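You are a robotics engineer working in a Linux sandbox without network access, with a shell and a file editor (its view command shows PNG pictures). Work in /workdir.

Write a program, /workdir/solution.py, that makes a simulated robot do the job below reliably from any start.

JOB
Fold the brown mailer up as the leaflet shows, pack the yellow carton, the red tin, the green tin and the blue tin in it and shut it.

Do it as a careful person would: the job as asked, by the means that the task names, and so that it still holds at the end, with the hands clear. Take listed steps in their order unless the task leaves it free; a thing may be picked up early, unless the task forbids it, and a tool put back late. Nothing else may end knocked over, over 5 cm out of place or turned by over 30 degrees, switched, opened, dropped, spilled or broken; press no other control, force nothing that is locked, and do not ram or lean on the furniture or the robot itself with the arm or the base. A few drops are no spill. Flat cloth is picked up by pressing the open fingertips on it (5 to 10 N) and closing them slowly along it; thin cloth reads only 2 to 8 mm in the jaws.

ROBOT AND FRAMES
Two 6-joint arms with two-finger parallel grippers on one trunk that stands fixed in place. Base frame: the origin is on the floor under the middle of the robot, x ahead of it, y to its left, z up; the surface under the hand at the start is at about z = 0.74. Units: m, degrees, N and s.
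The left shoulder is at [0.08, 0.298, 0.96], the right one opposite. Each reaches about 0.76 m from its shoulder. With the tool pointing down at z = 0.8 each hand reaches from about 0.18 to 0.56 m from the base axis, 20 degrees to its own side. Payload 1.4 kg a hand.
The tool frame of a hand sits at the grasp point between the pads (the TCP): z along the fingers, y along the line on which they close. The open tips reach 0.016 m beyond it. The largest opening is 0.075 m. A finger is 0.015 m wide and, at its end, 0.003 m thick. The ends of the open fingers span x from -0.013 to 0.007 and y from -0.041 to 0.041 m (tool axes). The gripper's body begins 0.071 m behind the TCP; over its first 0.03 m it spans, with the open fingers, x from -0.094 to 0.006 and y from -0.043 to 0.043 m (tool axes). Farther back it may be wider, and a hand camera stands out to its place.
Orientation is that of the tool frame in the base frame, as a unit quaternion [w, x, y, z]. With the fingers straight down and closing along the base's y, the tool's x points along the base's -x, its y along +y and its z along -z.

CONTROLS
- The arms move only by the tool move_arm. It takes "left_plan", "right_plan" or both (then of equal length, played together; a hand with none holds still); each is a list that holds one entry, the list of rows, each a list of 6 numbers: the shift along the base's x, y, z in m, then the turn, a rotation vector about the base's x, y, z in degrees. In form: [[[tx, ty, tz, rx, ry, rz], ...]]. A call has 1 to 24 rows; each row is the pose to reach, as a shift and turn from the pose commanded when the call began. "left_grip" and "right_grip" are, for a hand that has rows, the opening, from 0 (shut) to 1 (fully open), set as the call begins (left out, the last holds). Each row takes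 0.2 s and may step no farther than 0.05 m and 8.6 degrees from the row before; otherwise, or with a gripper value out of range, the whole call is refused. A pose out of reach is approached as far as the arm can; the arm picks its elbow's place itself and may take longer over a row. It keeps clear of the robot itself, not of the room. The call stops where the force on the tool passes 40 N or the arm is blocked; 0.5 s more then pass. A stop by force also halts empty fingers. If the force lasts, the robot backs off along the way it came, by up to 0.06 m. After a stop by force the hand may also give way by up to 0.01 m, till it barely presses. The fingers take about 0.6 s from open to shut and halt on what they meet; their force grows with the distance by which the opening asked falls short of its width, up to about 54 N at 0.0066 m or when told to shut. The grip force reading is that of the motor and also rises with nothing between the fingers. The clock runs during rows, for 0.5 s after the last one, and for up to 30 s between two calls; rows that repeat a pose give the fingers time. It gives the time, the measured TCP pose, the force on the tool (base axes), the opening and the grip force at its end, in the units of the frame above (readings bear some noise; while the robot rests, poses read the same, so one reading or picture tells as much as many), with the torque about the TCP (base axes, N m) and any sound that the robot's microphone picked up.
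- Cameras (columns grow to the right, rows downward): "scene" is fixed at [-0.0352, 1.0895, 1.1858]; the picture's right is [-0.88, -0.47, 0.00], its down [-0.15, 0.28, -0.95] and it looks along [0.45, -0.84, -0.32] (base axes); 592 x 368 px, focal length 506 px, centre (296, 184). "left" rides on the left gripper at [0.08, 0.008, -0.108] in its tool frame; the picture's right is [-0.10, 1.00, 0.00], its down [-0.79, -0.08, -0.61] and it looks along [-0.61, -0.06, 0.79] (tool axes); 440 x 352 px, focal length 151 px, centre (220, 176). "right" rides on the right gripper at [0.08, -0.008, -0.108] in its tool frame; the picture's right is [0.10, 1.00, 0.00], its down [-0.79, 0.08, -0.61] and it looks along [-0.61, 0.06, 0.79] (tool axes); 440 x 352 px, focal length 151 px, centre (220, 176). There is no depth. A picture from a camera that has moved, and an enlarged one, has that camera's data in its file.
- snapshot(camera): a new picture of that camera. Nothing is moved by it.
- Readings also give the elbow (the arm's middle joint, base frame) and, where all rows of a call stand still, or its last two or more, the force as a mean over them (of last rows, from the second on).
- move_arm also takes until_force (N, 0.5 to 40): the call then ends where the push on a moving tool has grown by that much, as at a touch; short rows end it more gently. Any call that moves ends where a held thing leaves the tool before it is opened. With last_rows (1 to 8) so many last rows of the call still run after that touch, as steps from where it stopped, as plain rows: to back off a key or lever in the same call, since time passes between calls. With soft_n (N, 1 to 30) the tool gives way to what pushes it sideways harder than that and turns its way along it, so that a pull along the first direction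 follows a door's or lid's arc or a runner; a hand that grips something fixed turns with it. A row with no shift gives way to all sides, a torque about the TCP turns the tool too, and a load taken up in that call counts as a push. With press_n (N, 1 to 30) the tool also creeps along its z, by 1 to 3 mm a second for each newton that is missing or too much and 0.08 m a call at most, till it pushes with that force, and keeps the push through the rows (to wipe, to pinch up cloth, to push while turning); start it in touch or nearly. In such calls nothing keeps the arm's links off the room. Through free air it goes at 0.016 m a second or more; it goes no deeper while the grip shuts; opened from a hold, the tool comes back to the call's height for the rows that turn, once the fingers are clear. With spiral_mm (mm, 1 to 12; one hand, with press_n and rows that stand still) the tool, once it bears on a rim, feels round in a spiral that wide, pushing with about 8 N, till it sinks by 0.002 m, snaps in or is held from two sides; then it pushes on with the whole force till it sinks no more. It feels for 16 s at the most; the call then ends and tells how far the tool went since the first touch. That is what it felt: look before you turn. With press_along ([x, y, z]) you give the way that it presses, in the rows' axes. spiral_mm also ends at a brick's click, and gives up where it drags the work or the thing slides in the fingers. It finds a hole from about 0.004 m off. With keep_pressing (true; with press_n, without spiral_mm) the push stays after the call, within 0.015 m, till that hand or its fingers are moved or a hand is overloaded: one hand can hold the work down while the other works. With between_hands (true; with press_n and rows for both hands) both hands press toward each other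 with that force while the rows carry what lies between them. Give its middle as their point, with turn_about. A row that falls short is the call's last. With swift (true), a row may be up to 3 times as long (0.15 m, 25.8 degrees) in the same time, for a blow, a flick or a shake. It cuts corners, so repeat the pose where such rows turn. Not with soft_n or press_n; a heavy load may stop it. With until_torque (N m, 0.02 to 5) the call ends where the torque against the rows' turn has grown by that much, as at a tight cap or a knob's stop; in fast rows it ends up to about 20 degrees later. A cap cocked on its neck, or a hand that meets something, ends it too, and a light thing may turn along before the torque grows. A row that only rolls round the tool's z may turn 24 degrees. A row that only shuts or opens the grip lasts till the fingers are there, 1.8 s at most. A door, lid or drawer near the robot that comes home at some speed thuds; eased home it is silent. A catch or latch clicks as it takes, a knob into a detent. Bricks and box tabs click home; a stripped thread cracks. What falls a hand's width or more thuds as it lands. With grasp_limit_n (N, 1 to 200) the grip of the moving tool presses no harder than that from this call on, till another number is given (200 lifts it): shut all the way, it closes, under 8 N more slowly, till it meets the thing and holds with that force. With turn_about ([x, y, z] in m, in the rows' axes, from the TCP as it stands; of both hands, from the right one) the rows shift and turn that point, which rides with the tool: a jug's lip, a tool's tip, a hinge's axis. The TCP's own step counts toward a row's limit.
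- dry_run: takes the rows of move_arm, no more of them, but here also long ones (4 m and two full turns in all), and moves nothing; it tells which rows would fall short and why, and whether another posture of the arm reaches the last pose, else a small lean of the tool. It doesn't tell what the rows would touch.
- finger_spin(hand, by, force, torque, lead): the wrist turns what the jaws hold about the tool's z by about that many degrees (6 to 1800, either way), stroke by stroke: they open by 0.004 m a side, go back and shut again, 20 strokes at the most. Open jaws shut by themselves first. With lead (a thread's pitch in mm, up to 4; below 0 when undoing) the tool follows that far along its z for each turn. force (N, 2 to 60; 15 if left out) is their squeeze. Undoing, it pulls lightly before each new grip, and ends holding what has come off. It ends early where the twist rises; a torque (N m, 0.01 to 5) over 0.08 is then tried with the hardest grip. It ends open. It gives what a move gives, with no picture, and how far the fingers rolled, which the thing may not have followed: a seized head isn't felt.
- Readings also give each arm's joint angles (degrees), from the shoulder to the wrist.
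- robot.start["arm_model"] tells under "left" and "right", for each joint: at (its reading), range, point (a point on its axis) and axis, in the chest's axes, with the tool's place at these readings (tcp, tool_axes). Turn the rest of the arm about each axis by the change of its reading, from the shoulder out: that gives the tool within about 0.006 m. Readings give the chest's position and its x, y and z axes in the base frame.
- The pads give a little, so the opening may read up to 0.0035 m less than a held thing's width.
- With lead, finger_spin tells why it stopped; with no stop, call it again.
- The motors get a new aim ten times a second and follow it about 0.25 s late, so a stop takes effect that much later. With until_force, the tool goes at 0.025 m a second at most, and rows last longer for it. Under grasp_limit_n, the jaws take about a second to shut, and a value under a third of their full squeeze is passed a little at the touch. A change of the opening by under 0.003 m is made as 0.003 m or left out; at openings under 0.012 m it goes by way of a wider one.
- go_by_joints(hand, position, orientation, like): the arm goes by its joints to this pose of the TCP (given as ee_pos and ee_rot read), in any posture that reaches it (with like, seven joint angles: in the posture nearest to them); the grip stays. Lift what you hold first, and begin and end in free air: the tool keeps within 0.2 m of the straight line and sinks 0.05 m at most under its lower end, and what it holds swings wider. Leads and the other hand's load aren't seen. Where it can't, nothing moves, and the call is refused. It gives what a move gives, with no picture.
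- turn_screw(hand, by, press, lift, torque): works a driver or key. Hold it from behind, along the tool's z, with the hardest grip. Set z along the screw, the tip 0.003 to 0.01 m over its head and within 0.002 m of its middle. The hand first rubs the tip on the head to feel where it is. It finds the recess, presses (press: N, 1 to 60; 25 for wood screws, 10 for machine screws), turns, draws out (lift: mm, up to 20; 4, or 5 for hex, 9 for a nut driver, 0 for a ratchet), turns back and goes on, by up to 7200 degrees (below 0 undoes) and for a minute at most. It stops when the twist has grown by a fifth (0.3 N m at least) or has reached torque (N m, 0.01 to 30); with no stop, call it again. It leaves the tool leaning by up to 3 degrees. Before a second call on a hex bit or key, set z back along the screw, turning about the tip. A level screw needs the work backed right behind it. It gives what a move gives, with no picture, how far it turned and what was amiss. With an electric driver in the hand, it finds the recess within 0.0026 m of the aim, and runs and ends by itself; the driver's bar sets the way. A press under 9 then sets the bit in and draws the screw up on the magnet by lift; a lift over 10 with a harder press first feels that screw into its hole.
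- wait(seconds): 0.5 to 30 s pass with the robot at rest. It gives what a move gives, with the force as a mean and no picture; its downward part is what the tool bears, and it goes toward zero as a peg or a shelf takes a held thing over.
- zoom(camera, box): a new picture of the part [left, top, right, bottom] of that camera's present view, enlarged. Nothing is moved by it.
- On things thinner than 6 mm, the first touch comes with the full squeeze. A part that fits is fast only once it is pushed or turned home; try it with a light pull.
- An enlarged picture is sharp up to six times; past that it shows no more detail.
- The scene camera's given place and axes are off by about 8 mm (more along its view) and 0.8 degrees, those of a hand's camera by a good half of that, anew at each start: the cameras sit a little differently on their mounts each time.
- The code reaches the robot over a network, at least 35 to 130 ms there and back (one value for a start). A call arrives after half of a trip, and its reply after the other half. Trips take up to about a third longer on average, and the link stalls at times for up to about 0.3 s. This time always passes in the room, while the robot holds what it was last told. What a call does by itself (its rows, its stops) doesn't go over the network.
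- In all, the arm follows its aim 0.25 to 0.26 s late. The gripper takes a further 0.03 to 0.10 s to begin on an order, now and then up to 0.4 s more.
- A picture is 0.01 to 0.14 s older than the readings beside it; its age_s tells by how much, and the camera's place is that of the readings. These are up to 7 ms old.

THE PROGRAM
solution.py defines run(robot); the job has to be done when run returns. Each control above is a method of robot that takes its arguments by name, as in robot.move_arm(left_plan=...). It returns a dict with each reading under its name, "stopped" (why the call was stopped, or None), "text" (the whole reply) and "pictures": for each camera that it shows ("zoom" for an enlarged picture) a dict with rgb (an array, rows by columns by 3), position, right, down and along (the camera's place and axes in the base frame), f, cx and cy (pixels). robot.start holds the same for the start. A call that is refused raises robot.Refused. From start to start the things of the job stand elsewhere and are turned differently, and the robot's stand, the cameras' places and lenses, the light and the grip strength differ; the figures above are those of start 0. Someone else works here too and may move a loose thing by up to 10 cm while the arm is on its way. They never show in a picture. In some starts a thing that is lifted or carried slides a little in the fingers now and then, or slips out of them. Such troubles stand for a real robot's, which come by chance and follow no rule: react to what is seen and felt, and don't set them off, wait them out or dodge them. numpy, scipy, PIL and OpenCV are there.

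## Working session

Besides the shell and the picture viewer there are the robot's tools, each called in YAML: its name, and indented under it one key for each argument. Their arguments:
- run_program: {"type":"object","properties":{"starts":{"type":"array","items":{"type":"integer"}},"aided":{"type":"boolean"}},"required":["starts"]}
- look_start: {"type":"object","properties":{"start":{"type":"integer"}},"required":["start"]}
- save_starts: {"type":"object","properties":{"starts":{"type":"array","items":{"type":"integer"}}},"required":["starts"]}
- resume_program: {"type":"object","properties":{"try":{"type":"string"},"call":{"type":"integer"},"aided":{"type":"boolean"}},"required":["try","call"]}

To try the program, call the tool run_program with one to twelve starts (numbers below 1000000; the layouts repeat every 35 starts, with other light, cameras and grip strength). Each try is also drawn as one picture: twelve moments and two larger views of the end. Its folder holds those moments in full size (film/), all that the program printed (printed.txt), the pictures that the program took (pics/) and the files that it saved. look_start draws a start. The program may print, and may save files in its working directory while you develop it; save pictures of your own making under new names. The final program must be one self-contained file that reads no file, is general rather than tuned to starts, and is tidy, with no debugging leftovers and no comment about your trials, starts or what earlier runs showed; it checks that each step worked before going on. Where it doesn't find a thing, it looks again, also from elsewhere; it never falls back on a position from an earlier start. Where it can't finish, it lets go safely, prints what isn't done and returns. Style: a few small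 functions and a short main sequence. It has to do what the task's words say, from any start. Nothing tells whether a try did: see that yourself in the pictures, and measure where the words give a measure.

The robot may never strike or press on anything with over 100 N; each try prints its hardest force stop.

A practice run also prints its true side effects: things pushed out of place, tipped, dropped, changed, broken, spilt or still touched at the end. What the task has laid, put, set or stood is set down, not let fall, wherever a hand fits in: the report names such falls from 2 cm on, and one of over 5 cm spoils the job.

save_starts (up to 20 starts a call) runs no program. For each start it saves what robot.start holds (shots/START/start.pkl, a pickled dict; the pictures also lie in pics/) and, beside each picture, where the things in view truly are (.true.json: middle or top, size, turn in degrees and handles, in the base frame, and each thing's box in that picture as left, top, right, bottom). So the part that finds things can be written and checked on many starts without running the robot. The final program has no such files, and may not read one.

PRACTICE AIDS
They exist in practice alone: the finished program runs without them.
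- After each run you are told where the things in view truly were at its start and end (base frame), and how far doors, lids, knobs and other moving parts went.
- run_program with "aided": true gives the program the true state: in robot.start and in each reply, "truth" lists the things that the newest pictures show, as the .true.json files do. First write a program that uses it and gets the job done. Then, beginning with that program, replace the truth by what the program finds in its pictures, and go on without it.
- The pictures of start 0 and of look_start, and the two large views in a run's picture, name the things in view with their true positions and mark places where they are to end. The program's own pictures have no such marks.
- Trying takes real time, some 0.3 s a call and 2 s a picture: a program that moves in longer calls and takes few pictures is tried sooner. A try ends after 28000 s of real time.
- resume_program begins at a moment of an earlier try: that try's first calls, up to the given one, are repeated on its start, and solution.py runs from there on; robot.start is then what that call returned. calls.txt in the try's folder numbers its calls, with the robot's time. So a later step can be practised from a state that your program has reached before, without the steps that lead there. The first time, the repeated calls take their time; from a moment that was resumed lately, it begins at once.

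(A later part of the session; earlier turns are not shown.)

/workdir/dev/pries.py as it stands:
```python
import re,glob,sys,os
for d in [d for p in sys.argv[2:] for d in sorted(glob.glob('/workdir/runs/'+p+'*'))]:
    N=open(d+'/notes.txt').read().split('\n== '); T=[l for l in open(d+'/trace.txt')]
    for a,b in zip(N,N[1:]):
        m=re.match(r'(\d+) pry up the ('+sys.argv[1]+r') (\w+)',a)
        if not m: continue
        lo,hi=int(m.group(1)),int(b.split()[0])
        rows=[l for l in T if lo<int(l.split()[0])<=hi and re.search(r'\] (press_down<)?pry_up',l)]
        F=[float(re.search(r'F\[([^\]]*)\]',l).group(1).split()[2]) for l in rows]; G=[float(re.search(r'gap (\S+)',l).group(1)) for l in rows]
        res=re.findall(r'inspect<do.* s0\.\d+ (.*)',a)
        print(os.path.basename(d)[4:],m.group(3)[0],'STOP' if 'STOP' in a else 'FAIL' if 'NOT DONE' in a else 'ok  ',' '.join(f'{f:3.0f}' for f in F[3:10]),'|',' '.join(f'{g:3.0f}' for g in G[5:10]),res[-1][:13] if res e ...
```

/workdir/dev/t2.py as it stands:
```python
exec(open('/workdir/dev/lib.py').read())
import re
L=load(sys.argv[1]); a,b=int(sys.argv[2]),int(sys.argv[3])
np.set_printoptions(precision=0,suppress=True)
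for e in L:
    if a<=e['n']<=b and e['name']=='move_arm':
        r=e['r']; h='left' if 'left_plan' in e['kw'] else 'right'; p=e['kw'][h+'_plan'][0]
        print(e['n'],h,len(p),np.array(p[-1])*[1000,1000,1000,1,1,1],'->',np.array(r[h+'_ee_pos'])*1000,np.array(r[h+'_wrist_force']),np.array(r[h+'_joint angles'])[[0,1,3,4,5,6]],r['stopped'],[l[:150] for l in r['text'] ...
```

```bash
cd /workdir && cat src/50_cell.py src/40_arm.py && cat dev/harness.py dev/res.py dev/e1.py dev/pk.py dev/mk.sh dev/ed.py
```

```text
# ---------------------------------------------------------------- both arms in the room

class Cell:
    """The robot and what it knows of the table."""

    def __init__(self, robot):
        self.robot = robot
        self.arms = {name: Arm(name, robot.start) for name in SIDE}
        self.scene = View(robot.start['pictures']['scene'], doubt=(8, 0.8))
        self.mailer, self.leaflet, self.table, self.items = None, None, (0, 1), {}
        self.loose, self.locked, self.clicks, self.variety = set(), set(), 0, 0
        self.random = np.random.default_rng(0)

    def other(self, arm):
        return self.arms[OTHER[arm.name]]

    def borne(self, points, margin=0.01):
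        return (points[..., 0] > self.table[0] + margin) & (points[..., 0] < self.table[1] - margin)

    def room_at(self, points):
        """Distance from the points to the robot's plate and post, the wall and the leaflet."""
        x, y, z = np.moveaxis(apply(inv(self.leaflet), points), -1, 0)
        face = (z * LEAFLET_LEAN - x * LEAFLET_HEIGHT) / np.hypot(LEAFLET_LEAN, LEAFLET_HEIGHT)
        return np.min([box_distance(points, (-0.08, -0.44, 0.8), (0.16, 0.44, 0.86)) - 0.02,
                       box_distance(points, (-0.08, -0.03, 0.8), (-0.01, 0.03, 2)) - 0.02, self.table[1] - points[..., 0],
                       np.max([face, -y, y - LEAFLET_WIDTH, z - LEAFLET_HEIGHT], 0) - 0.005], 0)

    def fixed_gaps(self, balls):
        """Least gap of each posture to the room and the goods."""
        centres, radii = balls
        gaps = self.room_at(centres)
        for item in self.items.values():
            gaps = np.minimum(gaps, item.distance(centres))
        return (gaps - radii).min(-1)

    def gaps(self, arm, q, gap=None):
        """Least gap of each posture to anything, the table, the mailer and the other arm included."""
        centres, radii = balls = arm.balls(q, gap)
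        other = self.other(arm)
        gaps = np.minimum(centres[..., 2] - TABLE, self.mailer.clearance(centres)) - radii
        return np.min([gaps.min(-1), self.fixed_gaps(balls), 2 * camera_room(q),
                       ball_gaps(coarse(balls), coarse(other.balls(other.q))) - 0.01], 0)

    def play(self, postures, grip=None, **options):
        """Send each arm's postures as rows. Tells whether all of them ran."""
        arms = list(postures)
        rows = np.stack([arm.commands(postures[arm]) for arm in arms], 1)
        steps = in_steps([[arm.command for arm in arms], *rows], 0.048, 8.3)
        if grip is not None:
            options |= {arm.name + '_grip': min(grip / FULL_GAP, 1) for arm in arms}
        for part in np.split(steps, range(24, len(steps), 24)):
            plans = {arm.name + '_plan': [[offset(arm.command, row).tolist() for row in part[:, i]]] for i, arm in enumerate(arms)}
            reply = self.robot.move_arm(**plans, **options)
            self.clicks += str(reply.get('heard')).count('click')
            for arm in self.arms.values():
                arm.read(reply)
            short = [arm for arm in self.arms.values() if reply['stopped'] or f'{arm.name} hand out of reach' in reply['text']]
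            for arm, last in zip(arms, part[-1]):
                arm.command, arm.goal = last, postures[arm][-1]
            for arm in short:
                arm.command = arm.reading
                if arm in arms or not arm.push.any():
                    arm.slacken()
            for arm in short:
                if arm.push.any():
                    self.play({arm: np.array([arm.goal] * 2)})
            if any(word in (reply['stopped'] or '') for word in ('limit', 'blocked')):
                raise Failed('a hand bumped into something')
            if short:
                return False
        return True

    def follow_both(self, ways, pace=0.008, rest=0, **options):
        """Move tools through true poses on straight lines, by pace a row."""
        rows = in_steps([[arm.aim for arm in ways], *zip(*ways.values())], pace, min(pace * 800, 7))
        rows = np.concatenate([rows] + [rows[-1:]] * rest)
        return self.play({arm: arm.joints_for(rows[:, i]) for i, arm in enumerate(ways)}, **options)

    def follow(self, arm, tools, **options):
        return self.follow_both({arm: tools}, **options)

    def make_up(self, arm, ways=1, most=1.0):
        """Lead the soft joints by what they stay behind their aim, in these ways. Returns how far that is (m)."""
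        miss = offset(arm.tool, arm.aim) * ways
        arm.lead = arm.lead + arm.joints_for(shifted(arm.tool, miss)) - arm.q
        arm.lead = arm.lead / max(np.abs(arm.lead / MOST_LEAD).max() / most, 1)
        return np.linalg.norm(miss[:3])

    def settle(self, arm, within=0.001):
        for _ in range(3):
            if distance(arm.aim, arm.tool)[0] < within:
                break
            self.make_up(arm, most=0.6)
            self.follow(arm, [arm.aim], rest=1)

    def shove(self, arm, tools, most=1.0, lag=0.03, **options):
        """Follow poses against a springy load, which may hold the tool back by the lag at most."""
        for tool in tools:
            if not self.follow(arm, [tool], **options):
                self.follow(arm, [tool], **options)
            if self.make_up(arm, most=most) > lag:
                raise Failed('the card does not give way')

    def route(self, arm, goal, gap=None, room=0.02):
        """Postures that lead to the goal posture clear of everything, or None."""
        start = arm.q
        near = np.minimum(self.gaps(arm, np.array([start, goal]), gap) - 0.002, room)

        def line(a, b):
            return np.linspace(a, b, int(np.abs(b - a).max() / 1.5) + 2)

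        def free(a, b):
            q = line(a, b)
            need = np.min([near[i] + 0.001 * np.abs(q - end).max(1) for i, end in enumerate((start, goal))], 0)
            return all((self.gaps(arm, q[i::3], gap) >= np.minimum(need[i::3], room)).all() for i in range(min(3, len(q))))

        above = [arm.joints_for(moved(arm.tool_at(q), rise * Z)) for rise in (0.035, 0.07) for q in (start, goal)]
        corners = search_route(start, goal, free, above, self.random)
        return corners and np.vstack([line(a, b)[1:] for a, b in zip(corners, corners[1:])])

    def travel(self, arm, tool, grip=None):
        """Bring the tool to a true pose through free air."""
        goal = arm.joints_for(tool)
        for _ in range(3):
            joints = self.route(arm, goal, None if grip is None else max(grip, arm.gap))
            if joints is None:
                break
            arm.slacken()
            arrived = self.play({arm: np.vstack([joints[2::3], goal, goal])}, grip)
            if not within(arm.command, arm.reading, 0.008, 2.2):
                arm.command = arm.reading
            elif arrived:
                return
        raise Failed(f'the {arm.name} hand finds no free way')

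    def park(self, arm):
        """Bring a hand out of the other one's way."""
        if not within(arm.tool, arm.parked, 0.02, 5):
            self.travel(arm, arm.parked)

    def look_at(self, arm, points, eye):
        """Bring a hand's camera about to this place, with as many of these points in view as may be."""
        turns = self.random.uniform([-130, -45, -45], [130, 30, 45], (8000, 3))
        R, eyes = Rotation.from_euler('zyx', turns, degrees=True).as_matrix() @ DOWN, self.random.normal(eye, 0.035, (8000, 3))
        tools = pose(eyes - R @ arm.eye[:3, 3], R)
        joints, (right, down, ahead, _) = arm.joints_for(tools), np.moveaxis(inv(tools @ arm.eye) @ np.insert(points, 3, 1, 1).T, 1, 0)
        seen = (np.abs(right) < 1.3 * ahead) & (down > -1.05 * ahead) & (down < -0.12 * ahead)
        cost = 30 * np.linalg.norm(eyes - eye, axis=1) + 0.01 * np.linalg.norm(joints - arm.q, axis=1) - 10 * seen.mean(1)
        best = np.argsort(cost)[joint_room(joints)[np.argsort(cost)] > 8][:400]
        best = best[self.gaps(arm, joints[best]) > 0.03][:40]
        if len(best):
            hidden = [(self.mailer.hits(eyes[i], points) < 0.95).any(1).mean() for i in best]
            self.travel(arm, tools[best[np.argmin(cost[best] + 10 * np.array(hidden))]])

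    def scene_view(self):
        """An enlarged picture of the mailer from the scene camera."""
        box = self.scene.box_round(self.mailer.point('back', 0, 0, 0) + 0.05 * Z, 0.7)
        return View(self.robot.zoom(camera='scene', box=box)['pictures']['zoom'], self.scene.camera, (0.3, 0.03))

    def look(self, spans=()):
        """Learn the mailer's place and loose creases anew, some of them within these spans. Tells whether it is all as it seems."""
        views = [self.view(arm) for arm in self.arms.values()] + [self.scene_view()]
        seen = fit_mailer(views, match_silhouette(views, self.mailer, dict(spans)), {name: 5 if name in spans else 3 for name in self.loose})
        if table_share(views, seen) > 0.06:
            return False
        self.mailer = seen
        for name, (arm, view) in itertools.product(self.items, zip(self.arms.values(), views)):
            item, miss = find_item(view, name)
            if miss < 0.007 and distance(item.place, self.items[name].place)[0] > 0.025:
                self.spot(arm, view, name)
        return True

    def spot(self, arm, view, name):
        """Learn an item's place from a hand's view, enlarged round it. Tells whether it is there."""
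        item, miss = find_item(view, name)
        if miss < 0.025:
            item, miss = find_item(self.view(arm, view.box_round(item.place[:3, 3] + 0.01 * Z, 0.18)), name)
        if miss < 0.0035:
            self.items[name] = item
        return miss < 0.0035

    def inspect(self, spans=()):
        """Look the mailer over from both sides; where it is not as expected, from other places too."""
        self.loose |= set(spans)
        for height in (0.3, 0.36, 0.26):
            for arm in sorted(self.arms.values(), key=lambda arm: -arm.tip[2]):
                self.look_at(arm, self.mailer.rim()[::25], self.mailer.place[:3, 3] + [0.04 * arm.side - 0.05, 0.28 * arm.side, height])
            if self.look(spans):
                return
            spans = {name: (-30, 120) for name in HINGES if name in self.loose}
        raise Failed('the mailer is not as it should be')

    def view(self, arm, box=None, doubt=(2, 0.3)):
        if box is None:
            return View(self.robot.snapshot(camera=arm.name)['pictures'][arm.name], arm.camera, doubt)
        return View(self.robot.zoom(camera=arm.name, box=[int(b) for b in box])['pictures']['zoom'], arm.camera, doubt)


def search_route(start, goal, free, hints, random):
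    """Corners of a free way between two postures: two trees grow, to the hints and then at random, till they meet."""
    if free(start, goal):
        return [start, goal]
    trees = [[[start]], [[goal]]]
    for turn in range(600):
        grown, facing = trees[turn % 2], trees[1 - turn % 2]
        aim = start + random.random() * (goal - start) + random.normal(0, 1, 6) * [25, 25, 25, 25, 20, 30]
        aim = np.clip(aim - [0, 15, 0, 0, 0, 0], JOINT_RANGE[:, 0] + [5, 5, 8, 5, 20, 5], JOINT_RANGE[:, 1] - 5)
        branch = min(grown, key=lambda way: np.linalg.norm(way[-1] - aim))
        step = branch[-1] + (aim - branch[-1]) * min(1, random.choice([8, 25, 50]) / np.linalg.norm(aim - branch[-1]))
        if turn < len(hints) and joint_room(hints[turn]) > 3:
            branch, step = grown[-1], hints[turn]
        if not free(branch[-1], step):
            continue
        grown.append(branch + [step])
        meeting = min(facing, key=lambda way: np.linalg.norm(way[-1] - step))
        if free(step, meeting[-1]):
            corners = (grown[-1] + meeting[::-1])[::1 - 2 * (turn % 2)]
            short = [0]
            while short[-1] < len(corners) - 1:
                short.append(next(j for j in range(len(corners) - 1, short[-1], -1)
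                                  if j == short[-1] + 1 or free(corners[short[-1]], corners[j])))
            return [corners[i] for i in short]
    return None


# ---------------------------------------------------------------- one arm: its true pose and the room it takes

TIP, TIP_HALF = np.array([-0.001, 0, 0.016]), np.array([0.008, 0.003, 0])
FULL_GAP = 0.075
SOFTNESS = np.array([0.12, 0.14, 0.22, 2.6, 2.8, 2.5])  # degrees that a joint gives way for each N m
LEAST_ELBOW = 34  # a straighter arm strays from its way
MOST_LEAD = np.array([0.7, 0.8, 1.0, 4.5, 4.5, 3.0])


def finger_balls():
    """Balls (x, y, z, radius) that fill one finger, with its pad on y = 0."""
    balls = []
    for up, thick, wide in [(2, 4, 13), (6, 4, 17), (10, 4, 20), (15, 5, 25), (20, 5, 29), (26, 6, 34), (33, 8, 40),
                            (42, 12, 48), (53, 17, 60), (68, 22, 95)]:
        count = int(np.ceil((wide - thick) / max(thick, 5))) + 1
        balls += [(x, max(thick / 2 - 1, 0), 16 - up, thick / 2) for x in np.linspace(6 - thick / 2, 6 - wide + thick / 2, count)]
    return np.array(balls) / 1000


FINGER = finger_balls()
HAND = np.array([(x, y, -76, 14) for x in (-8, -32, -56, -80) for y in (-26, 0, 26)]
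                + [(-44, 0, z, 31) for z in (-105, -135, -165)] + [(-80, 0, -100, 16), (90, 0, -120, 22)]
                + [(x, 0, -120, 11) for x in (0, 20, 40, 60)]) / 1000


def hand_balls(gap):
    finger = FINGER + [0, gap / 2, 0, 0]
    return np.vstack([finger, finger * [1, -1, 1, 1], HAND])


class Arm:
    """The motors' readings of an arm, and the corrections that turn them into its true pose."""

    def __init__(self, name, start):
        self.name, self.side = name, SIDE[name]
        self.read(start)
        self.slacken()
        self.command = self.reading
        self.mount = inv(self.reading) @ stated_pose(start['pictures'][name])
        self.eye = self.mount
        self.errors = np.zeros(18)
        self.load = np.zeros((0, 4))

    def slacken(self):
        """Aim at where the arm is, with no push."""
        self.goal, self.lead, self.push, self.push_at = self.q, np.zeros(6), np.zeros(3), TIP

    def read(self, reply):
        w, x, y, z = reply[self.name + '_ee_rot']
        self.reading = pose(reply[self.name + '_ee_pos'], Rotation.from_quat([x, y, z, w]).as_matrix())
        self.q = inverse(self.side, self.reading)
        self.gap = reply[self.name + '_finger_gap']
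        self.force = np.array(reply[self.name + '_wrist_force'])

    def ends(self, errors):
        """Corrections at the shoulder and at the hand."""
        shoulder = pose([0.06, 0.3 * self.side, 0.96])
        return shoulder @ small(errors[6:12]) @ inv(shoulder), small(errors[12:]) @ self.mount @ inv(self.eye)

    def tool_at(self, q, errors=None):
        errors = self.errors if errors is None else errors
        base, hand = self.ends(errors)
        return base @ forward(self.side, q + errors[:6])[0] @ hand

    def joints_for(self, tools):
        base, hand = self.ends(self.errors)
        return inverse(self.side, inv(base) @ tools @ inv(hand)) - self.errors[:6]

    @property
    def tool(self):
        return self.tool_at(self.q)

    @property
    def aim(self):
        return self.tool_at(self.goal)

    @property
    def tip(self):
        return apply(self.tool, TIP)

    @property
    def camera(self):
        return self.tool @ self.eye

    @property
    def parked(self):
        return pose([0.27, 0.35 * self.side - 0.04, 0.98], rot(Z, -55 * self.side) @ DOWN)

    def parked_balls(self):
        return coarse(self.balls(self.joints_for(self.parked)))

    def commands(self, q):
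        """Poses to ask for, so that the soft joints stand at q while the hand exerts its push."""
        points = forward(self.side, q[:, None] + np.eye(7, 6) * 0.01)[0] @ np.r_[self.push_at, 1]
        torques = (points[:, :6, :3] - points[:, 6:, :3]) @ self.push / np.radians(0.01)
        q = q + self.lead + SOFTNESS * torques
        return forward(self.side, q + np.maximum(LEAST_ELBOW - q[:, 2:3], 0) * [0, -0.49, 1, -0.51, 0, 0])[0]

    def balls(self, q, gap=None):
        """Centres and radii of balls that fill the hand and the arm at joint angles q."""
        tools, joints = self.tool_at(q), forward(self.side, q + self.errors[:6])[1]
        hand = np.vstack([hand_balls(self.gap if gap is None else gap), self.load])
        centres = [hand[:, :3] @ np.swapaxes(tools[..., :3, :3], -1, -2) + tools[..., None, :3, 3]]
        radii = [hand[:, 3]]
        for i, (count, radius) in enumerate([(4, 0.042), (7, 0.037), (2, 0.035)]):
            share = np.linspace(0 if i else 0.3, 1, count, endpoint=False)[:, None]
            centres.append(joints[..., i, None, :] * (1 - share) + joints[..., i + 1, None, :] * share)
            radii.append([radius] * count)
        motor = unit(np.cross(joints[..., 3, :] - joints[..., 2, :], arm_plane(self.side, q[..., 0])[1]))
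        centres.append((joints[..., 3, :] + 0.052 * motor)[..., None, :])
        return np.concatenate(centres, -2), np.concatenate(radii + [[0.038]])


def box_distance(points, low, high):
    return np.linalg.norm(np.maximum(np.maximum(np.array(low) - points, points - np.array(high)), 0), axis=-1)


def ball_gaps(first, second):
    """Least gap between each posture's balls and a second, fixed set of balls."""
    (centres, radii), (others, sizes) = first, second
    square = dot(centres, centres)[..., None] + dot(others, others) - 2 * centres @ others.T
    return (np.sqrt(np.maximum(square, 0)) - sizes - radii[:, None]).min((-1, -2))


def coarse(balls):
    """The same balls without most of the small ones in the fingers."""
    centres, radii = balls
    keep = (radii > 0.005) | (np.arange(len(radii)) % 4 == 0)
    return centres[..., keep, :], np.maximum(radii[keep], 0.006)


import pickle, time, traceback, os, sys
np.set_printoptions(precision=1, suppress=True, linewidth=200)
LOG = []
T0 = time.time()
say, NOTES, BRIEF = print, open('notes.txt', 'w'), []
def print(*a, flush=True):
    line = ' '.join(map(str, a)); NOTES.write(line + '\n'); NOTES.flush()
    if '!!!' in line or line.startswith(('Stopped', 'Traceback', '   STOP', 'The ')): BRIEF.append(line.strip()[:(1500 if 'Trace' in line else 90)])
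TRUE_NAMES = {'front wall': 'front', 'back wall': 'back', 'lid': 'lid'}
for _s in SIDE:
    TRUE_NAMES.update({_s + ' front ear': _s + ' front ear', _s + ' back ear': _s + ' back ear', _s + ' lid wing': _s + ' wing',
                       _s + ' outer wall': _s + ' outer', _s + ' wall top': _s + ' top', _s + ' inner wall': _s + ' inner'})
def short(n): return ''.join(w[0] for w in n.split()).upper() if ' ' in n else n
def true_angles(truth):
    return {TRUE_NAMES.get(t['name'][13:], 'tuck'): t['now'] for t in truth or [] if 'now' in t}
def xyyaw(T): return np.array([T[0, 3] * 1000, T[1, 3] * 1000, angle(T[1, 0], T[0, 0])])
def fmt(a, least=1.5): return ' '.join(f'{short(k)}={v:.0f}' for k, v in a.items() if abs(v) > least)
def true_place(truth):
    m = [t for t in truth or [] if t['name'] == 'brown mailer']
    return (np.array([m[0]['centre'][0] * 1000, m[0]['centre'][1] * 1000, (m[0]['yaw'] + 270) % 360 - 180, m[0]['centre'][2] * 1000, m[0]['tilt']])) if m else None
def callers(n=3, skip=2):
    f = sys._getframe(skip); names = []
    while f and len(names) < n:
        if f.f_code.co_name not in ('follow', 'follow_both', 'play', 'call') and not f.f_code.co_name.startswith(('<', '_')): names.append(f.f_code.co_name)
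        f = f.f_back
    return '<'.join(names)
class Spy:
    def __init__(self, robot):
        self._r, self.start, self.Refused, self.n, self.cell, self.truth, self.waited = robot, robot.start, robot.Refused, 0, None, None, 0
    def __getattr__(self, name):
        def call(**kw):
            t = time.time(); r = getattr(self._r, name)(**kw); self.n += 1; self.waited += time.time() - t
            if r.get('pictures'): self.truth = r.get('truth')
            c = self.cell
            for line in r['text'].split('\n'):
                if any(w in line for w in ('click', 'thud', 'crack', 'sound', 'heard')): print('   SOUND', self.n, line, callers())
                if 'out of reach' in line and not r['stopped']: print('   REACH', self.n, line[:170], callers())
            if r['stopped']: print('   STOP', self.n, r['stopped'][:130], callers())
            e = dict(n=self.n, name=name, kw=kw, r={k: v for k, v in r.items() if k not in ('pictures', 'text')})
            if c is not None and r.get('pictures') and c.mailer is not None:
                e['pic'] = [{k: v for k, v in p.items() if k != 'rgb'} for p in r['pictures'].values()][0]
                e['cams'] = {h: a.camera for h, a in c.arms.items()} | {'scene': c.scene.camera}
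                e['mailer'] = (c.mailer.place, dict(c.mailer.angles)); e['q'] = {h: a.q for h, a in c.arms.items()}
            LOG.append(e)
            return r
        return call
def state_of(cell):
    scene = {k: v for k, v in cell.scene.__dict__.items() if k not in ('rgb', 'warmth', 'tone')}; scene['card'] = scene['card'].astype(np.int8)
    return dict(arms={h: dict(a.__dict__) for h, a in cell.arms.items()}, n=cell.robot.n, mailer=(cell.mailer.place, cell.mailer.angles),
                scene=scene, items={k: dict(v.__dict__) for k, v in cell.items.items()},
                rest={k: v for k, v in cell.__dict__.items() if k not in ('robot', 'arms', 'scene', 'mailer', 'items')})
def mark(cell, name):
    pickle.dump(state_of(cell), open(f'state_{cell.robot.n}.pkl', 'wb')); print(f'== {cell.robot.n} {name}  (real {time.time() - T0:.0f}, waited {cell.robot.waited:.0f})', flush=True)
def restore(spy, path):
    s = pickle.load(open(path, 'rb')); cell = Cell.__new__(Cell); cell.locked, cell.clicks = set(), 0; cell.__dict__.update(s['rest']); cell.robot = spy; spy.n = s['n']
    def make(cls, d):
        o = cls.__new__(cls); o.__dict__.update(d); return o
    cell.arms = {h: make(Arm, d) for h, d in s['arms'].items()}; cell.scene = make(View, s['scene']); cell.mailer = Mailer(*s['mailer'])
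    cell.items = {k: make(Item, d) for k, d in s['items'].items()}; spy.cell = cell
    return cell
def recent_truth(k=3):
    t = {}
    for e in LOG[-k:]:
        if 'pic' in e: t.update({x['name']: x for x in e['r'].get('truth') or []})
    return list(t.values())
def peek(cell, tag, p=None, width=0.42):
    s = cell.scene; p = cell.mailer.place[:3, 3] + [0, 0, 0.05] if p is None else p
    u, v = s.project(p); w = s.f * width / apply(inv(s.camera), p)[2] / 2; h = w * 368 / 592
    u = np.clip(u, w, 592 - w); v = np.clip(v, h, 368 - h)
    cell.robot.zoom(camera='scene', box=[int(u - w), int(v - h), int(u + w), int(v + h)]); t = cell.robot.truth
    print(f'   [{cell.robot.n}] {tag}: {true_place(t)} {fmt(true_angles(t))}')
def wrap(owner, name):
    def deco(f):
        old = getattr(owner, name) if owner else globals()[name]
        def _new(*a, **k): return f(old, *a, **k)
        setattr(owner, name, _new) if owner else globals().__setitem__(name, _new)
    return deco
@wrap(Cell, 'play')
def _(old, self, postures, grip=None, **o):
    try:
        return old(self, postures, grip, **o)
    finally:
        with open('trace.txt', 'a') as t:
            for a in postures:
                tip = apply(inv(self.mailer.place), a.tip) * 1000
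                t.write(f'{self.robot.n} {a.name[0]} n{len(postures[a])} tip{tip} miss{offset(a.aim, a.tool)[:3] * 1000} F{a.force} gap {a.gap * 1000:.1f} lead{a.lead} {callers()}\n')
@wrap(Cell, '__init__')
def _(old, self, robot):
    old(self, robot); robot.cell = self
SHARE = [0]
@wrap(None, 'table_share')
def _(old, views, m):
    SHARE[0] = old(views, m)
    if SHARE[0] > 0.06: print(f'   poor fit {SHARE[0]:.3f}', xyyaw(m.place), fmt(m.angles))
    return SHARE[0]
@wrap(Cell, 'look')
def _(old, self, changes=()):
    was = {k: i.place for k, i in self.items.items()}
    v = old(self, changes)
    for k, i in self.items.items():
        if i.place is not was[k]: print('   item seen elsewhere', k, xyyaw(was[k]), xyyaw(i.place))
    pass; M = self.mailer; t = recent_truth(); ta = true_angles(t); tp = true_place(t)
    ang = ' '.join(f'{short(k)}={a:.0f}' + (f'({ta[k]:.0f})' if k in ta else '') for k, a in M.angles.items()
                   if (k in (changes or {}) or k in ta and abs(a - ta[k]) > 3.5 or not ta and changes and k in self.loose))
    print(f'   [{self.robot.n}] {callers(2)} {xyyaw(M.place)} err {None if tp is None else xyyaw(M.place) - tp[:3]} n{getattr(M, "agree", 0)} s{SHARE[0]:.3f} {ang}')
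    return v
@wrap(Fold, 'do')
def _(old, self, cell, s, h):
    mark(cell, f'{self.what} {s.arm.name} {s.score:.0f}' + (f'/{h.score:.0f}' if h else ''))
    ok = old(self, cell, s, h)
    if not ok or isinstance(self, Latch) and cell.clicks < 2: print('   !!! NOT DONE', self.what, cell.robot.n)
    return ok
@wrap(None, 'withdraw')
def _(old, cell, arm):
    print('   !!! withdraw', arm.name, repr(sys.exc_info()[1])); return old(cell, arm)
@wrap(None, 'bring')
def _(old, cell, goal):
    mark(cell, f'bring {xyyaw(goal)}'); return old(cell, goal)
@wrap(None, 'rehearse')
def _(old, cell, folds, place):
    n = old(cell, folds, place)
    if n < len(folds): print('   rehearsal', xyyaw(place), 'fails at', folds[n].what)
    return n
@wrap(None, 'move_item')
def _(old, cell, name, targets, arrived):
    mark(cell, f'move {name} {xyyaw(cell.items[name].place)} -> {xyyaw(targets[0][1]) if targets else None}'); return old(cell, name, targets, arrived)
@wrap(None, 'back_off')
def _(old, cell):
    print('   !!! back_off', cell.robot.n, repr(sys.exc_info()[1])); return old(cell)
@wrap(None, 'not_packed')
def _(old, cell):
    m = old(cell); print('   !!! not packed' if m else '   all packed', m); return m
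@wrap(None, 'plan_move')
def _(old, cell, name, targets):
    take, put = old(cell, name, targets); print(*((f'   plan {take.arm.name} {take.score:.0f} {put.score:.0f}', take.tools[0][:3, 2], put.tools[0][:3, 2]) if take else ['   !!! no plan'])); return take, put
@wrap(None, 'locate')
def _(old, cell, names, first=None):
    n = cell.robot.n; old(cell, names, first); t = {x['name']: x for x in recent_truth(cell.robot.n - n)}
    print(f'   [{cell.robot.n}] located', *[f'{k} {xyyaw(cell.items[k].place)}' + (f' err {(cell.items[k].place[:2, 3] - t[k]["centre"][:2]) * 1000} z {t[k]["centre"][2]:.3f} tilt {t[k].get("tilt")}' if k in t else '') for k in names])
@wrap(None, 'lower')
def _(old, cell, arm, tool):
    ok = old(cell, arm, tool)
    if not ok: print('   !!! lower failed', cell.robot.n, offset(arm.tool, tool)[:3] * 1000)
    return ok
@wrap(None, 'learn_arms')
def _(old, cell):
    ok = old(cell); print('   learnt', ok, cell.robot.n, xyyaw(cell.mailer.place), *[f'\n     {a.errors} {(a.eye - a.mount)[:3, 3] * 1000}' for a in cell.arms.values()]); return ok
@wrap(None, 'eye_by_fingertips')
def _(old, cell, arm):
    e = old(cell, arm); print('   eye', arm.name, cell.robot.n, None if e is None else (e - arm.mount[:3, 3]) * 1000); return e
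@wrap(None, 'calibrate')
def _(old, cell):
    old(cell); mark(cell, f'calibrated leaflet {xyyaw(cell.leaflet)} table {np.array(cell.table) * 1000}')
main = run
def run(robot):
    spy = Spy(robot)
    try:
        experiment(spy)
    except Exception:
        print(traceback.format_exc(limit=-6))
    finally:
        print(f'== end {spy.n} real {time.time() - T0:.0f} waited {spy.waited:.0f} cpu {time.process_time():.0f}')
        say(*BRIEF[-8:], f'end {spy.n} real {time.time() - T0:.0f} cpu {time.process_time():.0f}', sep='\n')
        pickle.dump(LOG, open('log.pkl', 'wb'))
def resume(spy):
    import glob
    for p in sorted(glob.glob('/workdir/dev/points/*.pkl')):
        key, path = pickle.load(open(p, 'rb')); pic = list(spy.start['pictures'].values())[0]
        if np.allclose(key, [*pic['position'], pic['f'], pic['cx'], pic['cy']], atol=1e-4):
            cell = restore(spy, path); print('== resumed', path); return cell
    raise Exception('no point')
def tail(n=3):
    NOTES.flush(); BRIEF.clear()
def step(what): return [f for f in END_WALLS + SIDE_WALLS + FLAPS + LID if f.what == what][0]
def once(cell, fold):
    plan = fold.plan(cell)
    if plan is None: print('   !!! no plan', fold.what); return False
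    return fold.do(cell, *plan[1:])
PEEK, PEEK_FOLLOW = ('shut_lid', 'raise_side', 'squeeze_flap'), ()
def experiment(spy):
    cell = resume(spy)
    if spy.n == 751: once(cell, step('raise the left side'))
    else:
        shut(cell); spy.wait(seconds=30); peek(cell, 'later')
@wrap(Cell, 'shove')
def _(old, self, *a, **k):
    old(self, *a, **k); who = callers(1, 3)
    if who in PEEK: peek(self, 'peek ' + who)
@wrap(Cell, 'follow')
def _(old, self, *a, **k):
    r = old(self, *a, **k); who = sys._getframe(2).f_code.co_name
    if who in PEEK_FOLLOW: peek(self, f'peek {who} gap {a[0].gap * 1000:.1f}')
    return r
@wrap(None, 'let_go')
def _(old, cell, *a, **k):
    old(cell, *a, **k)
    if callers(1, 3) == 'roll_side': peek(cell, 'after roll_side')
PEEK, PEEK_FOLLOW = ('raise_side', 'roll_side', 'shut_lid'), ('squeeze_side',)
#!/bin/bash
cd /workdir; cat src/[1-8]*.py dev/harness.py dev/res.py $(for e in "$@"; do echo dev/$e.py; done) > solution.py; python3 -m py_compile solution.py
def edit(p,*pairs):
    p='/workdir/'+p; s=open(p).read()
    for a,b in pairs:
        assert s.count(a)==1,(p,s.count(a),a[:60])
        s=s.replace(a,b)
    open(p,'w').write(s)
def between(p,a,b,new):
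    p='/workdir/'+p; s=open(p).read(); i=s.index(a); j=s.index(b,i) if b else len(s)
    open(p,'w').write(s[:i]+new+s[j:])
```

```bash
cd /workdir && cat /tmp/t2.py; cat dev/lib.py; ls runs | tail -20; cat runs/090*/notes.txt | cut -c1-220 | head -90
```

```text
exec(open('/workdir/dev/lib.py').read())
import re,time
for d in sorted(glob.glob('/workdir/runs/08[45]*')):
    m=re.search(r'== (\d+) fold the left wing',open(d+'/notes.txt').read())
    if not m: continue
    cell=state(os.path.basename(d),int(m.group(1))); out=[]; print(os.path.basename(d),xyyaw(cell.mailer.place),end=' ')
    for f in FLAPS+LID:
        if f is LID[0]: cell.mailer=cell.mailer.at(on_table(0.36,-0.03,-40))
        p=f.plan(cell)
        out.append('None' if p is None else f'{p[1].arm.name[0]}{p[1].score:.0f}'+(f'/{p[2].score:.0f}' if p[2] else ''))
        if f is CRIMP and p: T=inv(cell.mailer.place)@p[1].tools[1]; out.append(f'v{apply(T,TIP)[1]*1000:.0f} z{T[:3,2]} x{T[:3,0]}')
        cell.mailer=cell.mailer.folded(f.leaves)
    print(*out)
import glob,pickle,json,sys,os
for f in sorted(glob.glob('/workdir/src/*.py')): exec(open(f).read())
from PIL import Image
np.set_printoptions(precision=2,suppress=True,linewidth=200)
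def rundir(run):
    return sorted(glob.glob('/workdir/runs/*'))[-1] if run=='last' else sorted(glob.glob('/workdir/runs/'+run+'*'))[0]
def load(run='last'):
    return pickle.load(open(rundir(run)+'/log.pkl','rb'))
def shot(s):
    d=pickle.load(open(f'/workdir/shots/{s}/start.pkl','rb')); T={}
    for c in ('scene','left','right'):
        for t in json.load(open(f'/workdir/shots/{s}/pics/000_{c}.true.json'))['things']: T[t['name']]=t
    return d,T
def xyyaw(T): return np.array([T[0,3]*1000,T[1,3]*1000,angle(T[1,0],T[0,0])])
def why_not(cell, arm, ways, shapes, gap=0, touched=(), ignored=(), beside=None, count=1, depth=0.03, top=6):
    cost, tools = (np.array(column) for column in zip(*ways)); joints = arm.joints_for(tools); reach = joint_room(joints).min(1)
    keep=np.nonzero(reach>3)[0][:1500]; print(len(ways),'ways',len(keep),'in reach; best reach',reach.max())
    if not len(keep):
        i=reach.argmax(); print(joints[i]); return []
    cats={}
    for step,shape in enumerate(shapes):
        centres, radii = balls = arm.balls(joints[keep, step], np.broadcast_to(gap,len(shapes))[step])
        back = np.r_[np.tile(TIP[2] - FINGER[:, 2], 2), np.ones(len(radii) - 2 * len(FINGER))]
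        g={'fixed':cell.fixed_gaps(balls),'table':(centres[..., 2] - TABLE - radii)[:, back > 0.03].min(1) * 2}
        for n in PANELS:
            if n in ignored: continue
            m=back>depth if n in touched else back>-1
            g[n]=(shape.clearance(centres[:,m],[n])-radii[m]).min(1)
        if beside is not None: g['beside']=(ball_gaps(coarse(balls), beside) - 0.014) / 2
        for k,v in g.items(): cats[k,step]=v
    keys=list(cats); A=np.array([cats[k] for k in keys])*1000
    for j in np.argsort(-A.min(0))[:top]:
        o=np.argsort(A[:,j])[:4]; print(keep[j],'cost',cost[keep[j]],'reach %.0f'%reach[keep[j]],tools[keep[j],0,:3,2],tools[keep[j],0,:3,0],[(keys[i],round(A[i,j],1)) for i in o])
    return []
def state(run,n):
    s=pickle.load(open(f'{rundir(run)}/state_{n}.pkl','rb')); cell=Cell.__new__(Cell); cell.locked,cell.clicks=set(),0; cell.__dict__.update(s['rest'])
    def make(cls,d):
        o=cls.__new__(cls); o.__dict__.update(d); return o
    cell.arms={h:make(Arm,d) for h,d in s['arms'].items()}; cell.scene=make(View,s['scene']); cell.mailer=Mailer(*s['mailer'])
    cell.items={k:make(Item,d) for k,d in s['items'].items()}
    return cell
def fmt(a): return ' '.join(f'{k}={v:.0f}' for k,v in a.items() if abs(v)>1.5)
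084_start5
084_start7
084_start8
085_start0
085_start1
085_start10
085_start11
085_start13
085_start14
085_start15
085_start16
085_start17
085_start4
085_start6
085_start9
086_start14
087_start16
088_start16
089_start14
090_start16
== resumed /workdir/runs/085_start16/state_1095.pkl
== 1095 bring [ 397.3 -101.5    0.4]  (real 816, waited 0)
== 1095 fold the tuck left 12/3  (real 817, waited 0)
   [1100] approach<take [ 397.1 -101.5    0.4] err [ -9.9 -10.5  -0.6] n544 s0.004 
   [1108] take<do [ 398.3 -102.1    0.5] err [ -8.7 -11.1  -0.5] n432 s0.001 
   [1131] inspect<do [ 399.1 -102.5    0.3] err [ -8.9 -10.5  -0.7] n998 s0.003 lid=-3(-5) tuck=63(61) LW=-0(0) RW=-2(-2)
== 1131 crimp the tuck left 6  (real 869, waited 50)
   [1136] approach<squeeze_flap [ 397.6 -102.1   -1. ] err [-10.4 -10.1  -2. ] n285 s0.011 lid=-0(-5) LW=-4(0)
   [1142] peek squeeze_flap: [408. -92.   1. 741.   0.] tuck=61 LT=93 LBE=90 back=91 LI=87 LO=90 LFE=90 RW=-2
   [1144] peek squeeze_flap: [408. -92.   1. 741.   0.] tuck=68 lid=20 LT=93 LI=87 LO=90 LBE=90 LFE=90 back=91 front=90
   [1146] peek squeeze_flap: [408. -92.   1. 741.   0.] tuck=82 lid=23 LT=93 LI=87 LO=90 LBE=90 LFE=90 back=91 front=90
   [1148] peek squeeze_flap: [407. -93.   2. 741.   0.] tuck=101 lid=23 LT=93 LI=87 LO=90 LBE=90 LFE=90 back=91 front=90
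   [1150] peek squeeze_flap: [420. -96.  -3. 741.   0.] tuck=109 lid=25 LT=93 LI=87 LO=90 LBE=90 LFE=90 back=91 front=90
   [1152] peek squeeze_flap: [419. -96.  -3. 741.   0.] tuck=128 lid=21 LT=93 LI=87 LO=90 LBE=90 LFE=90 back=91 front=90
   STOP 1153 stopped in row 2 (left hand): the held thing left the tool; the commanded pose is now the measured one shove<squeeze_flap<do
   [1155] peek squeeze_flap: [417. -96.  -2. 741.   0.] tuck=146 lid=15 LT=92 LBE=90 LI=87 LO=90 LFE=90 back=91 front=90
   [1157] peek squeeze_flap: [417. -96.  -2. 741.   0.] tuck=147 lid=15 LT=92 LBE=90 LI=87 LO=90 LFE=90 back=91 front=90
   [1168] inspect<do [396.1 -77.7   1.8] err [ -8.9 -10.7  -1.2] n924 s0.005 lid=7(6) tuck=90(89) LW=-2(0) RW=-2(-2)
== 1168 fold the left wing left 6/3  (real 899, waited 79)
   [1173] approach<take [396.4 -77.7   1.8] err [ -8.6 -10.7  -1.2] n621 s0.003 
   [1183] take<do [396.  -77.3   1.8] err [-10.  -10.3  -1.2] n450 s0.013 
   [1189] peek squeeze_flap: [406. -67.   3. 741.   0.] front=90 RFE=90 LBE=90 RI=89 LT=92 RT=90 RO=90 LFE=90 LO=90
   [1191] peek squeeze_flap: [406. -67.   3. 742.   0.] front=90 LW=10 RFE=90 LBE=90 LT=92 RI=89 RT=90 RO=90 LO=90 LFE=90
   [1193] peek squeeze_flap: [406. -67.   3. 742.   1.] front=91 LW=47 LT=92 LBE=90 RFE=90 LO=90 LI=87 RI=89 RT=90 RO=90
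   [1195] peek squeeze_flap: [406. -67.   3. 743.   1.] front=91 LW=94 LT=92 LBE=90 LO=90 LI=87 RFE=90 RI=89 RT=90 lid=10
   [1197] peek squeeze_flap: [406. -68.   3. 742.   0.] front=90 LW=117 LT=92 LBE=90 LI=87 LO=90 RFE=90 lid=7 RI=89 LFE=90
   [1199] peek squeeze_flap: [406. -68.   3. 741.   0.] front=90 LW=133 LT=92 LBE=90 LI=87 lid=5 LO=90 RFE=90 RI=89 RT=90
   [1201] peek squeeze_flap: [405. -68.   3. 742.   0.] front=90 LW=151 LT=92 lid=4 LBE=90 LI=87 LO=90 RFE=90 back=91 RI=89
   [1203] peek squeeze_flap: [405. -68.   3. 741.   0.] front=90 LW=158 LT=92 lid=3 LBE=90 LI=87 RFE=90 LO=90 back=90 RI=89
   [1205] peek squeeze_flap: [405. -68.   3. 741.   0.] front=90 LW=158 LT=92 lid=3 LBE=90 LI=87 RFE=90 LO=90 back=90 RI=89
   [1218] inspect<do [396.1 -79.1   1.8] err [ -8.9 -11.1  -1.2] n1037 s0.004 LW=90(94) RW=-2(-2)
== 1218 fold the right wing right 12/5  (real 947, waited 125)
   [1223] approach<take [395.9 -78.1   1.9] err [ -9.1 -10.1  -1.1] n604 s0.003 LW=90(94)
   [1236] take<do [395.2 -77.6   1.9] err [-9.8 -9.6 -1.1] n492 s0.004 LW=90(94)
   [1242] peek squeeze_flap: [405. -68.   3. 742.   0.] front=90 LFE=90 LI=88 LT=92 LO=90 RBE=90 RT=90 LBE=90 RO=90
   [1244] peek squeeze_flap: [405. -68.   3. 742.   0.] front=90 RW=18 LFE=90 LI=88 LT=92 LO=90 RT=90 RBE=90 RO=90 RI=89
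   [1246] peek squeeze_flap: [405. -68.   3. 743.   1.] RW=43 front=91 LFE=90 RT=90 LI=88 RBE=90 LT=92 LO=90 RO=90 RI=89
   [1248] peek squeeze_flap: [405. -68.   3. 742.   0.] RW=93 front=90 RT=90 LFE=90 RBE=90 LI=88 LT=92 LO=90 RO=90 RI=89
   [1250] peek squeeze_flap: [405. -68.   3. 741.   0.] RW=111 front=90 RT=90 LFE=90 RBE=90 LI=88 RI=89 RO=90 LT=92 LO=90
   [1252] peek squeeze_flap: [405. -68.   3. 742.   0.] RW=127 front=90 RT=90 LFE=90 RBE=90 LI=88 LT=92 LO=90 RI=89
   [1254] peek squeeze_flap: [406. -66.   4. 741.   0.] RW=146 front=90 LFE=90 RT=90 RBE=90 lid=3 LI=88 LT=92 LO=90 RI=89
   [1256] peek squeeze_flap: [406. -66.   4. 741.   0.] RW=154 front=90 LFE=90 RT=90 lid=3 RBE=90 LI=88 LT=92 LO=90 RI=89
   [1258] peek squeeze_flap: [406. -66.   4. 741.   0.] RW=155 front=90 LFE=90 RT=90 lid=3 RBE=90 LI=88 LT=92 LO=90 RI=89
   [1271] inspect<do [396.4 -76.3   2.8] err [ -9.6 -10.3  -1.2] n1018 s0.003 LW=77(94) RW=90(92)
== 1271 bring [360. -30. -40.]  (real 1001, waited 176)
   [1276] approach<take [396.3 -76.3   2.7] err [ -9.7 -10.3  -1.3] n585 s0.002 LW=74(94)
   [1285] take<pull [396.1 -75.9   2.7] err [-9.9 -9.9 -1.3] n397 s0.009 
   [1293] inspect<bring [364.7 -31.  -38.7] err [ -9.3 -10.   -0.7] n1017 s0.005 LW=77(94) RW=88(91)
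== 1293 shut the lid right 10  (real 1020, waited 193)
   [1298] approach<shut_lid [364.5 -29.2 -38.6] err [-9.5 -8.2 -0.6] n719 s0.004 LW=77(94)
   [1303] peek shut_lid: [374. -21. -38. 741.   0.] tuck=94 lid=5 RW=91 LW=94 back=90 RT=90 LT=92 RBE=90 RI=90 RO=90
   [1305] peek shut_lid: [372. -20. -38. 741.   0.] tuck=102 lid=14 RW=91 LW=94 RT=90 back=91 LT=92 front=90 RI=90 RBE=90
   [1307] peek shut_lid: [369. -18. -38. 741.   0.] tuck=113 lid=17 RW=91 LW=94 RT=90 back=91 LT=92 front=90 RI=90 RBE=90
   [1309] peek shut_lid: [369. -18. -38. 741.   0.] tuck=123 lid=32 RW=91 LW=94 RT=90 front=90 back=91 LT=92 RI=90 RO=90
   [1311] peek shut_lid: [369. -18. -38. 741.   0.] tuck=122 lid=55 front=90 RW=91 LW=94 RT=90 LT=92 back=91 RI=90 RO=90
   [1313] peek shut_lid: [369. -18. -38. 741.   0.] tuck=119 lid=70 front=90 RW=91 RT=90 LW=94 RI=90 LT=92 back=91 RO=90
   [1315] peek shut_lid: [369. -18. -38. 741.   0.] tuck=110 lid=73 front=90 RW=91 RT=90 LW=94 RI=90 LT=92 back=91 RO=90
   [1317] peek shut_lid: [369. -18. -38. 741.   0.] tuck=101 lid=76 front=90 RW=91 RT=90 LW=94 LT=92 RI=90 back=91 RO=90
   [1319] peek shut_lid: [369. -18. -38. 741.   0.] lid=82 tuck=96 front=90 RW=91 RT=90 LW=94 RI=90 LT=92 back=91 RO=90
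   [1321] peek shut_lid: [369. -18. -38. 741.   0.] lid=89 tuck=90 front=89 RT=90 RW=91 RI=90 LW=94 back=91 LT=92 RO=90
   [1329] inspect<do [360.7 -27.2 -39.1] err [-8.3 -9.2 -1.1] n982 s0.003 lid=92 tuck=85 LW=74(94) RW=88(91)
   [1331] later: [369. -18. -38. 741.   0.] RT=90 LT=91 RBE=90 RW=91 LFE=90 RO=90 RI=90 LW=94 LO=90 LI=88
== end 1331 real 1059 waited 231 cpu 15
```

```bash
cd /workdir && for n in "right wing" "front" "left inner" "right inner"; do echo "--- $n"; python3 dev/pries.py "$n" 084 085 2>&1 | cut -c1-170 | head -30; done | head -120
```

```text
--- right wing
start12 r ok    24  26  26  26  23  24  25 |  68  67  52  52  52 RW=13(14)
start2 r ok    26  24  26  25  23  24  23 |  65  64  53  52  52 RW=13(14)
start3 r ok    21  22  24  24  26  21  24 |  65  64  62  56  51 RW=13(14)
start5 r STOP  25  22   2 |  68 RW=0(0)
start5 r ok    26  25  26  25  24  22  23 |  67  67  59  52  52 RW=13(14)
start7 r STOP  26  25   9 |  70 RW=-0(0)
start7 r ok    26  26  27  29  26  27  27 |  70  69  60  52  52 RW=14(15)
start8 r ok    21  23  24  24  26  21  23 |  69  69  67  55  52 RW=12(14)
start0 r STOP  27  27  11 |  70 RW=0(0)
start0 r ok    19  21  21  26  23  23  24 |  66  65  57  52  52 RW=13(14)
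start1 r ok    23  24  25  26  25  24  24 |  68  67  58  52  52 RW=13(14)
start10 r ok    25  23  23  25  24  24  21 |  69  69  67  59  52 RW=13(14)
start11 r ok    26  26  26  25  26  23  22 |  68  68  66  60  52 RW=13(14)
start13 r ok    27  27  27  26  28  26  26 |  68  67  56  52  52 RW=13(14)
start14 r STOP  23  25   8 |  69 RW=-0(0)
start14 r ok    27  26  25  26  26  22  23 |  69  68  64  53  52 RW=13(14)
start15 r ok    26  25  24  24  28  20  23 |  69  68  66  53  52 RW=12(14)
start16 r STOP  27  26  11 |  68 RW=-0(1)
start16 r ok    18  18  20  21  21  23  20 |  67  66  54  52  52 RW=13(14)
start17 r ok    22  24  26  25  24  24  20 |  69  68  67  60  51 RW=13(14)
start4 r ok    26  25  24  25  22  23  24 |  69  67  54  51  51 RW=13(14)
start6 r STOP  27  26  10 |  70 RW=-1(0)
start6 r STOP  21  24   7 |  68 RW=-1(0)
start6 r STOP  23  27  14 |  72 RW=-1(0)
start6 r ok    23  23  23  24  21  21  22 |  68  68  61  52  51 RW=13(14)
start9 r ok    27  25  26  26  25  23  24 |  70  69  60  53  51 RW=13(15)
--- front
start12 r FAIL  23  26  25  24  19  24  24 |  68  67  50  50  50 front=4 RW=13
start12 r ok    24  25  24  24  24  24  21 |  69  69  61  60  60 front=17 RW=1
start2 r FAIL  22  26  26  25  19  24  25 |  69  68  51  50  50 front=5 RW=13
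start2 r ok    24  25  25  26  24  22  25 |  69  68  64  60  60 front=17(20) 
start3 r FAIL  25  26  25  25  20  22  23 |  71  70  56  48  48 front=5 RW=13
start3 r ok    26  24  24  24  25  25  25 |  70  70  61  61  61 front=20(22) 
start5 r ok    24  25  25  23  22  21  23 |  69  69  63  61  61 front=16 RW=1
start7 r ok    25  30  29  29  30  30  30 |  61  61  61  61  61 front=13(17) 
start8 r ok    20  24  24  23  22  23  24 |  70  69  63  61  61 front=16(18) 
start0 r ok    23  26  26  26  26  25  23 |  68  68  61  60  60 front=17 RW=1
start1 r FAIL  23  24  25  24  22  22  24 |  70  70  57  49  48 front=5 RW=13
start1 r STOP  24  26   4 |  70 front=6(6) RW
start1 r STOP  22  27   6 |  70 front=6(7) RW
start1 r ok    25  28  29  30  29  29  28 |  71  70  63  60  60 front=20(23) 
start10 r ok    23  24  25  24  21  24  21 |  70  70  62  61  61 front=17(20) 
start11 r ok    23  26  25  27  23  23  24 |  70  69  66  61  60 front=18 RW=1
start13 r FAIL  23  26  24  26  19  21  23 |  69  68  54  50  50 front=5 RW=13
start13 r ok    25  25  26  25  22  24  22 |  69  66  62  61  60 front=19(22) 
start14 r FAIL  23  26  25  24  20  25  25 |  70  69  52  51  51 front=6 RW=13
start14 r ok    24  25  26  22  25  23  23 |  68  63  61  60  60 front=19(22) 
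start15 r ok    24  23  24  22  24  23  23 |  70  70  63  61  61 front=16 RW=1
start16 r ok    18  18  19  19  20  18  20 |  68  65  62  60  60 front=19 RW=1
start17 r ok    21  25  25  24  22  24  23 |  71  70  63  61  61 front=16 RW=1
start4 r ok    26  28  26  26  26  26  25 |  63  63  61  61  61 front=17(19) 
start6 r ok    22  26  25  24  24  24  23 |  70  69  62  61  60 front=17(19) 
start9 r ok    21  24  26  27  22  27  25 |  70  69  61  61  61 front=16(18) 
--- left inner
start12 l ok    24  23  25  24  26  25  25 |  68  68  65  65  64 LW=0(0) LI=16
start2 l ok    19  25  24  26  26  26  22 |  69  68  65  64  58 LW=-1(0) LI=1
start3 l ok    21  26  23  27  26  23  24 |  68  68  68  65  63 LW=-1(0) LI=1
start5 l ok    22  21  24  25  23  24  22 |  68  68  65  64  59 LW=-2(0) LI=1
start7 r ok    21  27  26  29  28  28  30 |  67  66  65  64  63 LW=-1(0) LI=1
start8 r ok    23  24  24  27  27  24  25 |  71  70  69  65  64 LW=-1(0) LI=1
start0 l ok    20  25  24  26  25  26  22 |  70  69  65  64  59 LW=-1(0) LI=1
start1 l ok    23  25  25  28  27  26  25 |  68  68  65  64  63 LW=-0(0) LI=1
start10 l ok    25  28  26  26  26  24  24 |  70  70  68  64  64 LW=-0(0) LI=1
start11 l ok    26  26  26  26  26  27  25 |  68  68  65  64  63 LW=1(1) LI=10
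start13 l FAIL  20  16  18  17  19  21  20 |  61  61  60  60  58 LW=-1(0) LI=9
start13 l ok    15  13  13  12  16  16  18 |  59  59  58  58  57 LW=-1(0) LI=2
start14 l FAIL  22  21  22  24  22  23  21 |  70  69  65  64  59 LW=-0(0) LI=1
start14 l ok    17  22  22  23  24  26  21 |  66  65  62  61  57 LW=-0(0) LI=2
start15 l ok    23  24  25  25  25  25  24 |  68  68  67  65  64 LW=-1(0) LI=1
start16 l ok    24  24  24  26  26  24  22 |  70  69  68  64  63 LW=0(0) LI=15
start17 l ok    24  25  23  24  25  23  25 |  68  68  67  64  63 LW=0(0) LI=16
start4 l ok    25  26  25  26  25  25  24 |  70  68  66  65  63 LW=-1(0) LI=1
start6 l ok    22  27  27  28  28  29  28 |  70  69  68  65  63 LW=-0(0) LI=1
start9 l ok    23  26  24  23  24  23  22 |  70  69  65  64  59 LW=0(0) LI=10
--- right inner
start12 r ok    24  24  25  26  26  26  26 |  70  70  65  65  63 LW=-1(0) RW=-
start2 r ok    26  25  25  26  25  24  16 |  70  68  66  65  58 LW=-0(0) LI=1
start3 r ok    22  27  26  26  28  25  24 |  69  69  67  65  63 LW=-1(0) RW=-
start5 r ok    25  21  23  22  23  22  21 |  68  68  65  65  63 LW=-1(0) RW=-
start7 r STOP  27  27  26  38  18 |  70  70  68 LW=-1(0) RW=-
start7 r ok    25  22  20  22  18  22  16 |  69  68  65  64  58 LW=-1(0) LI=1
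start8 r ok    19  25  27  28  28  27  26 |  70  70  69  65  64 LW=-0(0) RW=-
start0 r ok    23  27  24  27  27  26  26 |  68  68  67  64  63 LW=-0(0) LI=1
start1 r ok    19  27  27  27  27  27  28 |  68  68  67  66  65 LW=-1(0) RW=-
start10 r ok    23  24  25  25  25  24  23 |  71  71  70  64  63 LW=-1(0) RW=-
start11 r ok    27  26  26  26  27  26  27 |  70  70  67  64  63 LW=1(1) RW=-1
start13 r STOP  27  32  33  20 |  68  68 LW=-1(0) RW=-
start13 r ok    21  21  20  23  21  25  17 |  68  68  65  64  59 LW=-2(0) RW=-
start14 r ok    25  24  26  24  24  24  20 |  69  68  66  64  59 LW=-0(0) LI=2
start15 r ok    26  25  24  22  25  21  24 |  70  70  68  64  63 LW=-0(0) RW=-
start16 r ok    17  19  18  20  20  23  20 |  68  68  65  64  63 LW=0(0) RW=-1
start17 r ok    26  26  25  26  26  21  23 |  70  70  69  64  63 LW=-0(0) RW=-
start4 r ok    22  25  25  26  24  25  21 |  71  71  65  64  58 LW=-1(0) RW=-
start6 r ok    21  25  26  26  27  28  26 |  67  66  65  64  63 LW=0(0) RW=-1
start9 r ok    18  23  24  26  27  26  25 |  68  68  67  66  65 LW=0(0) LI=10
```

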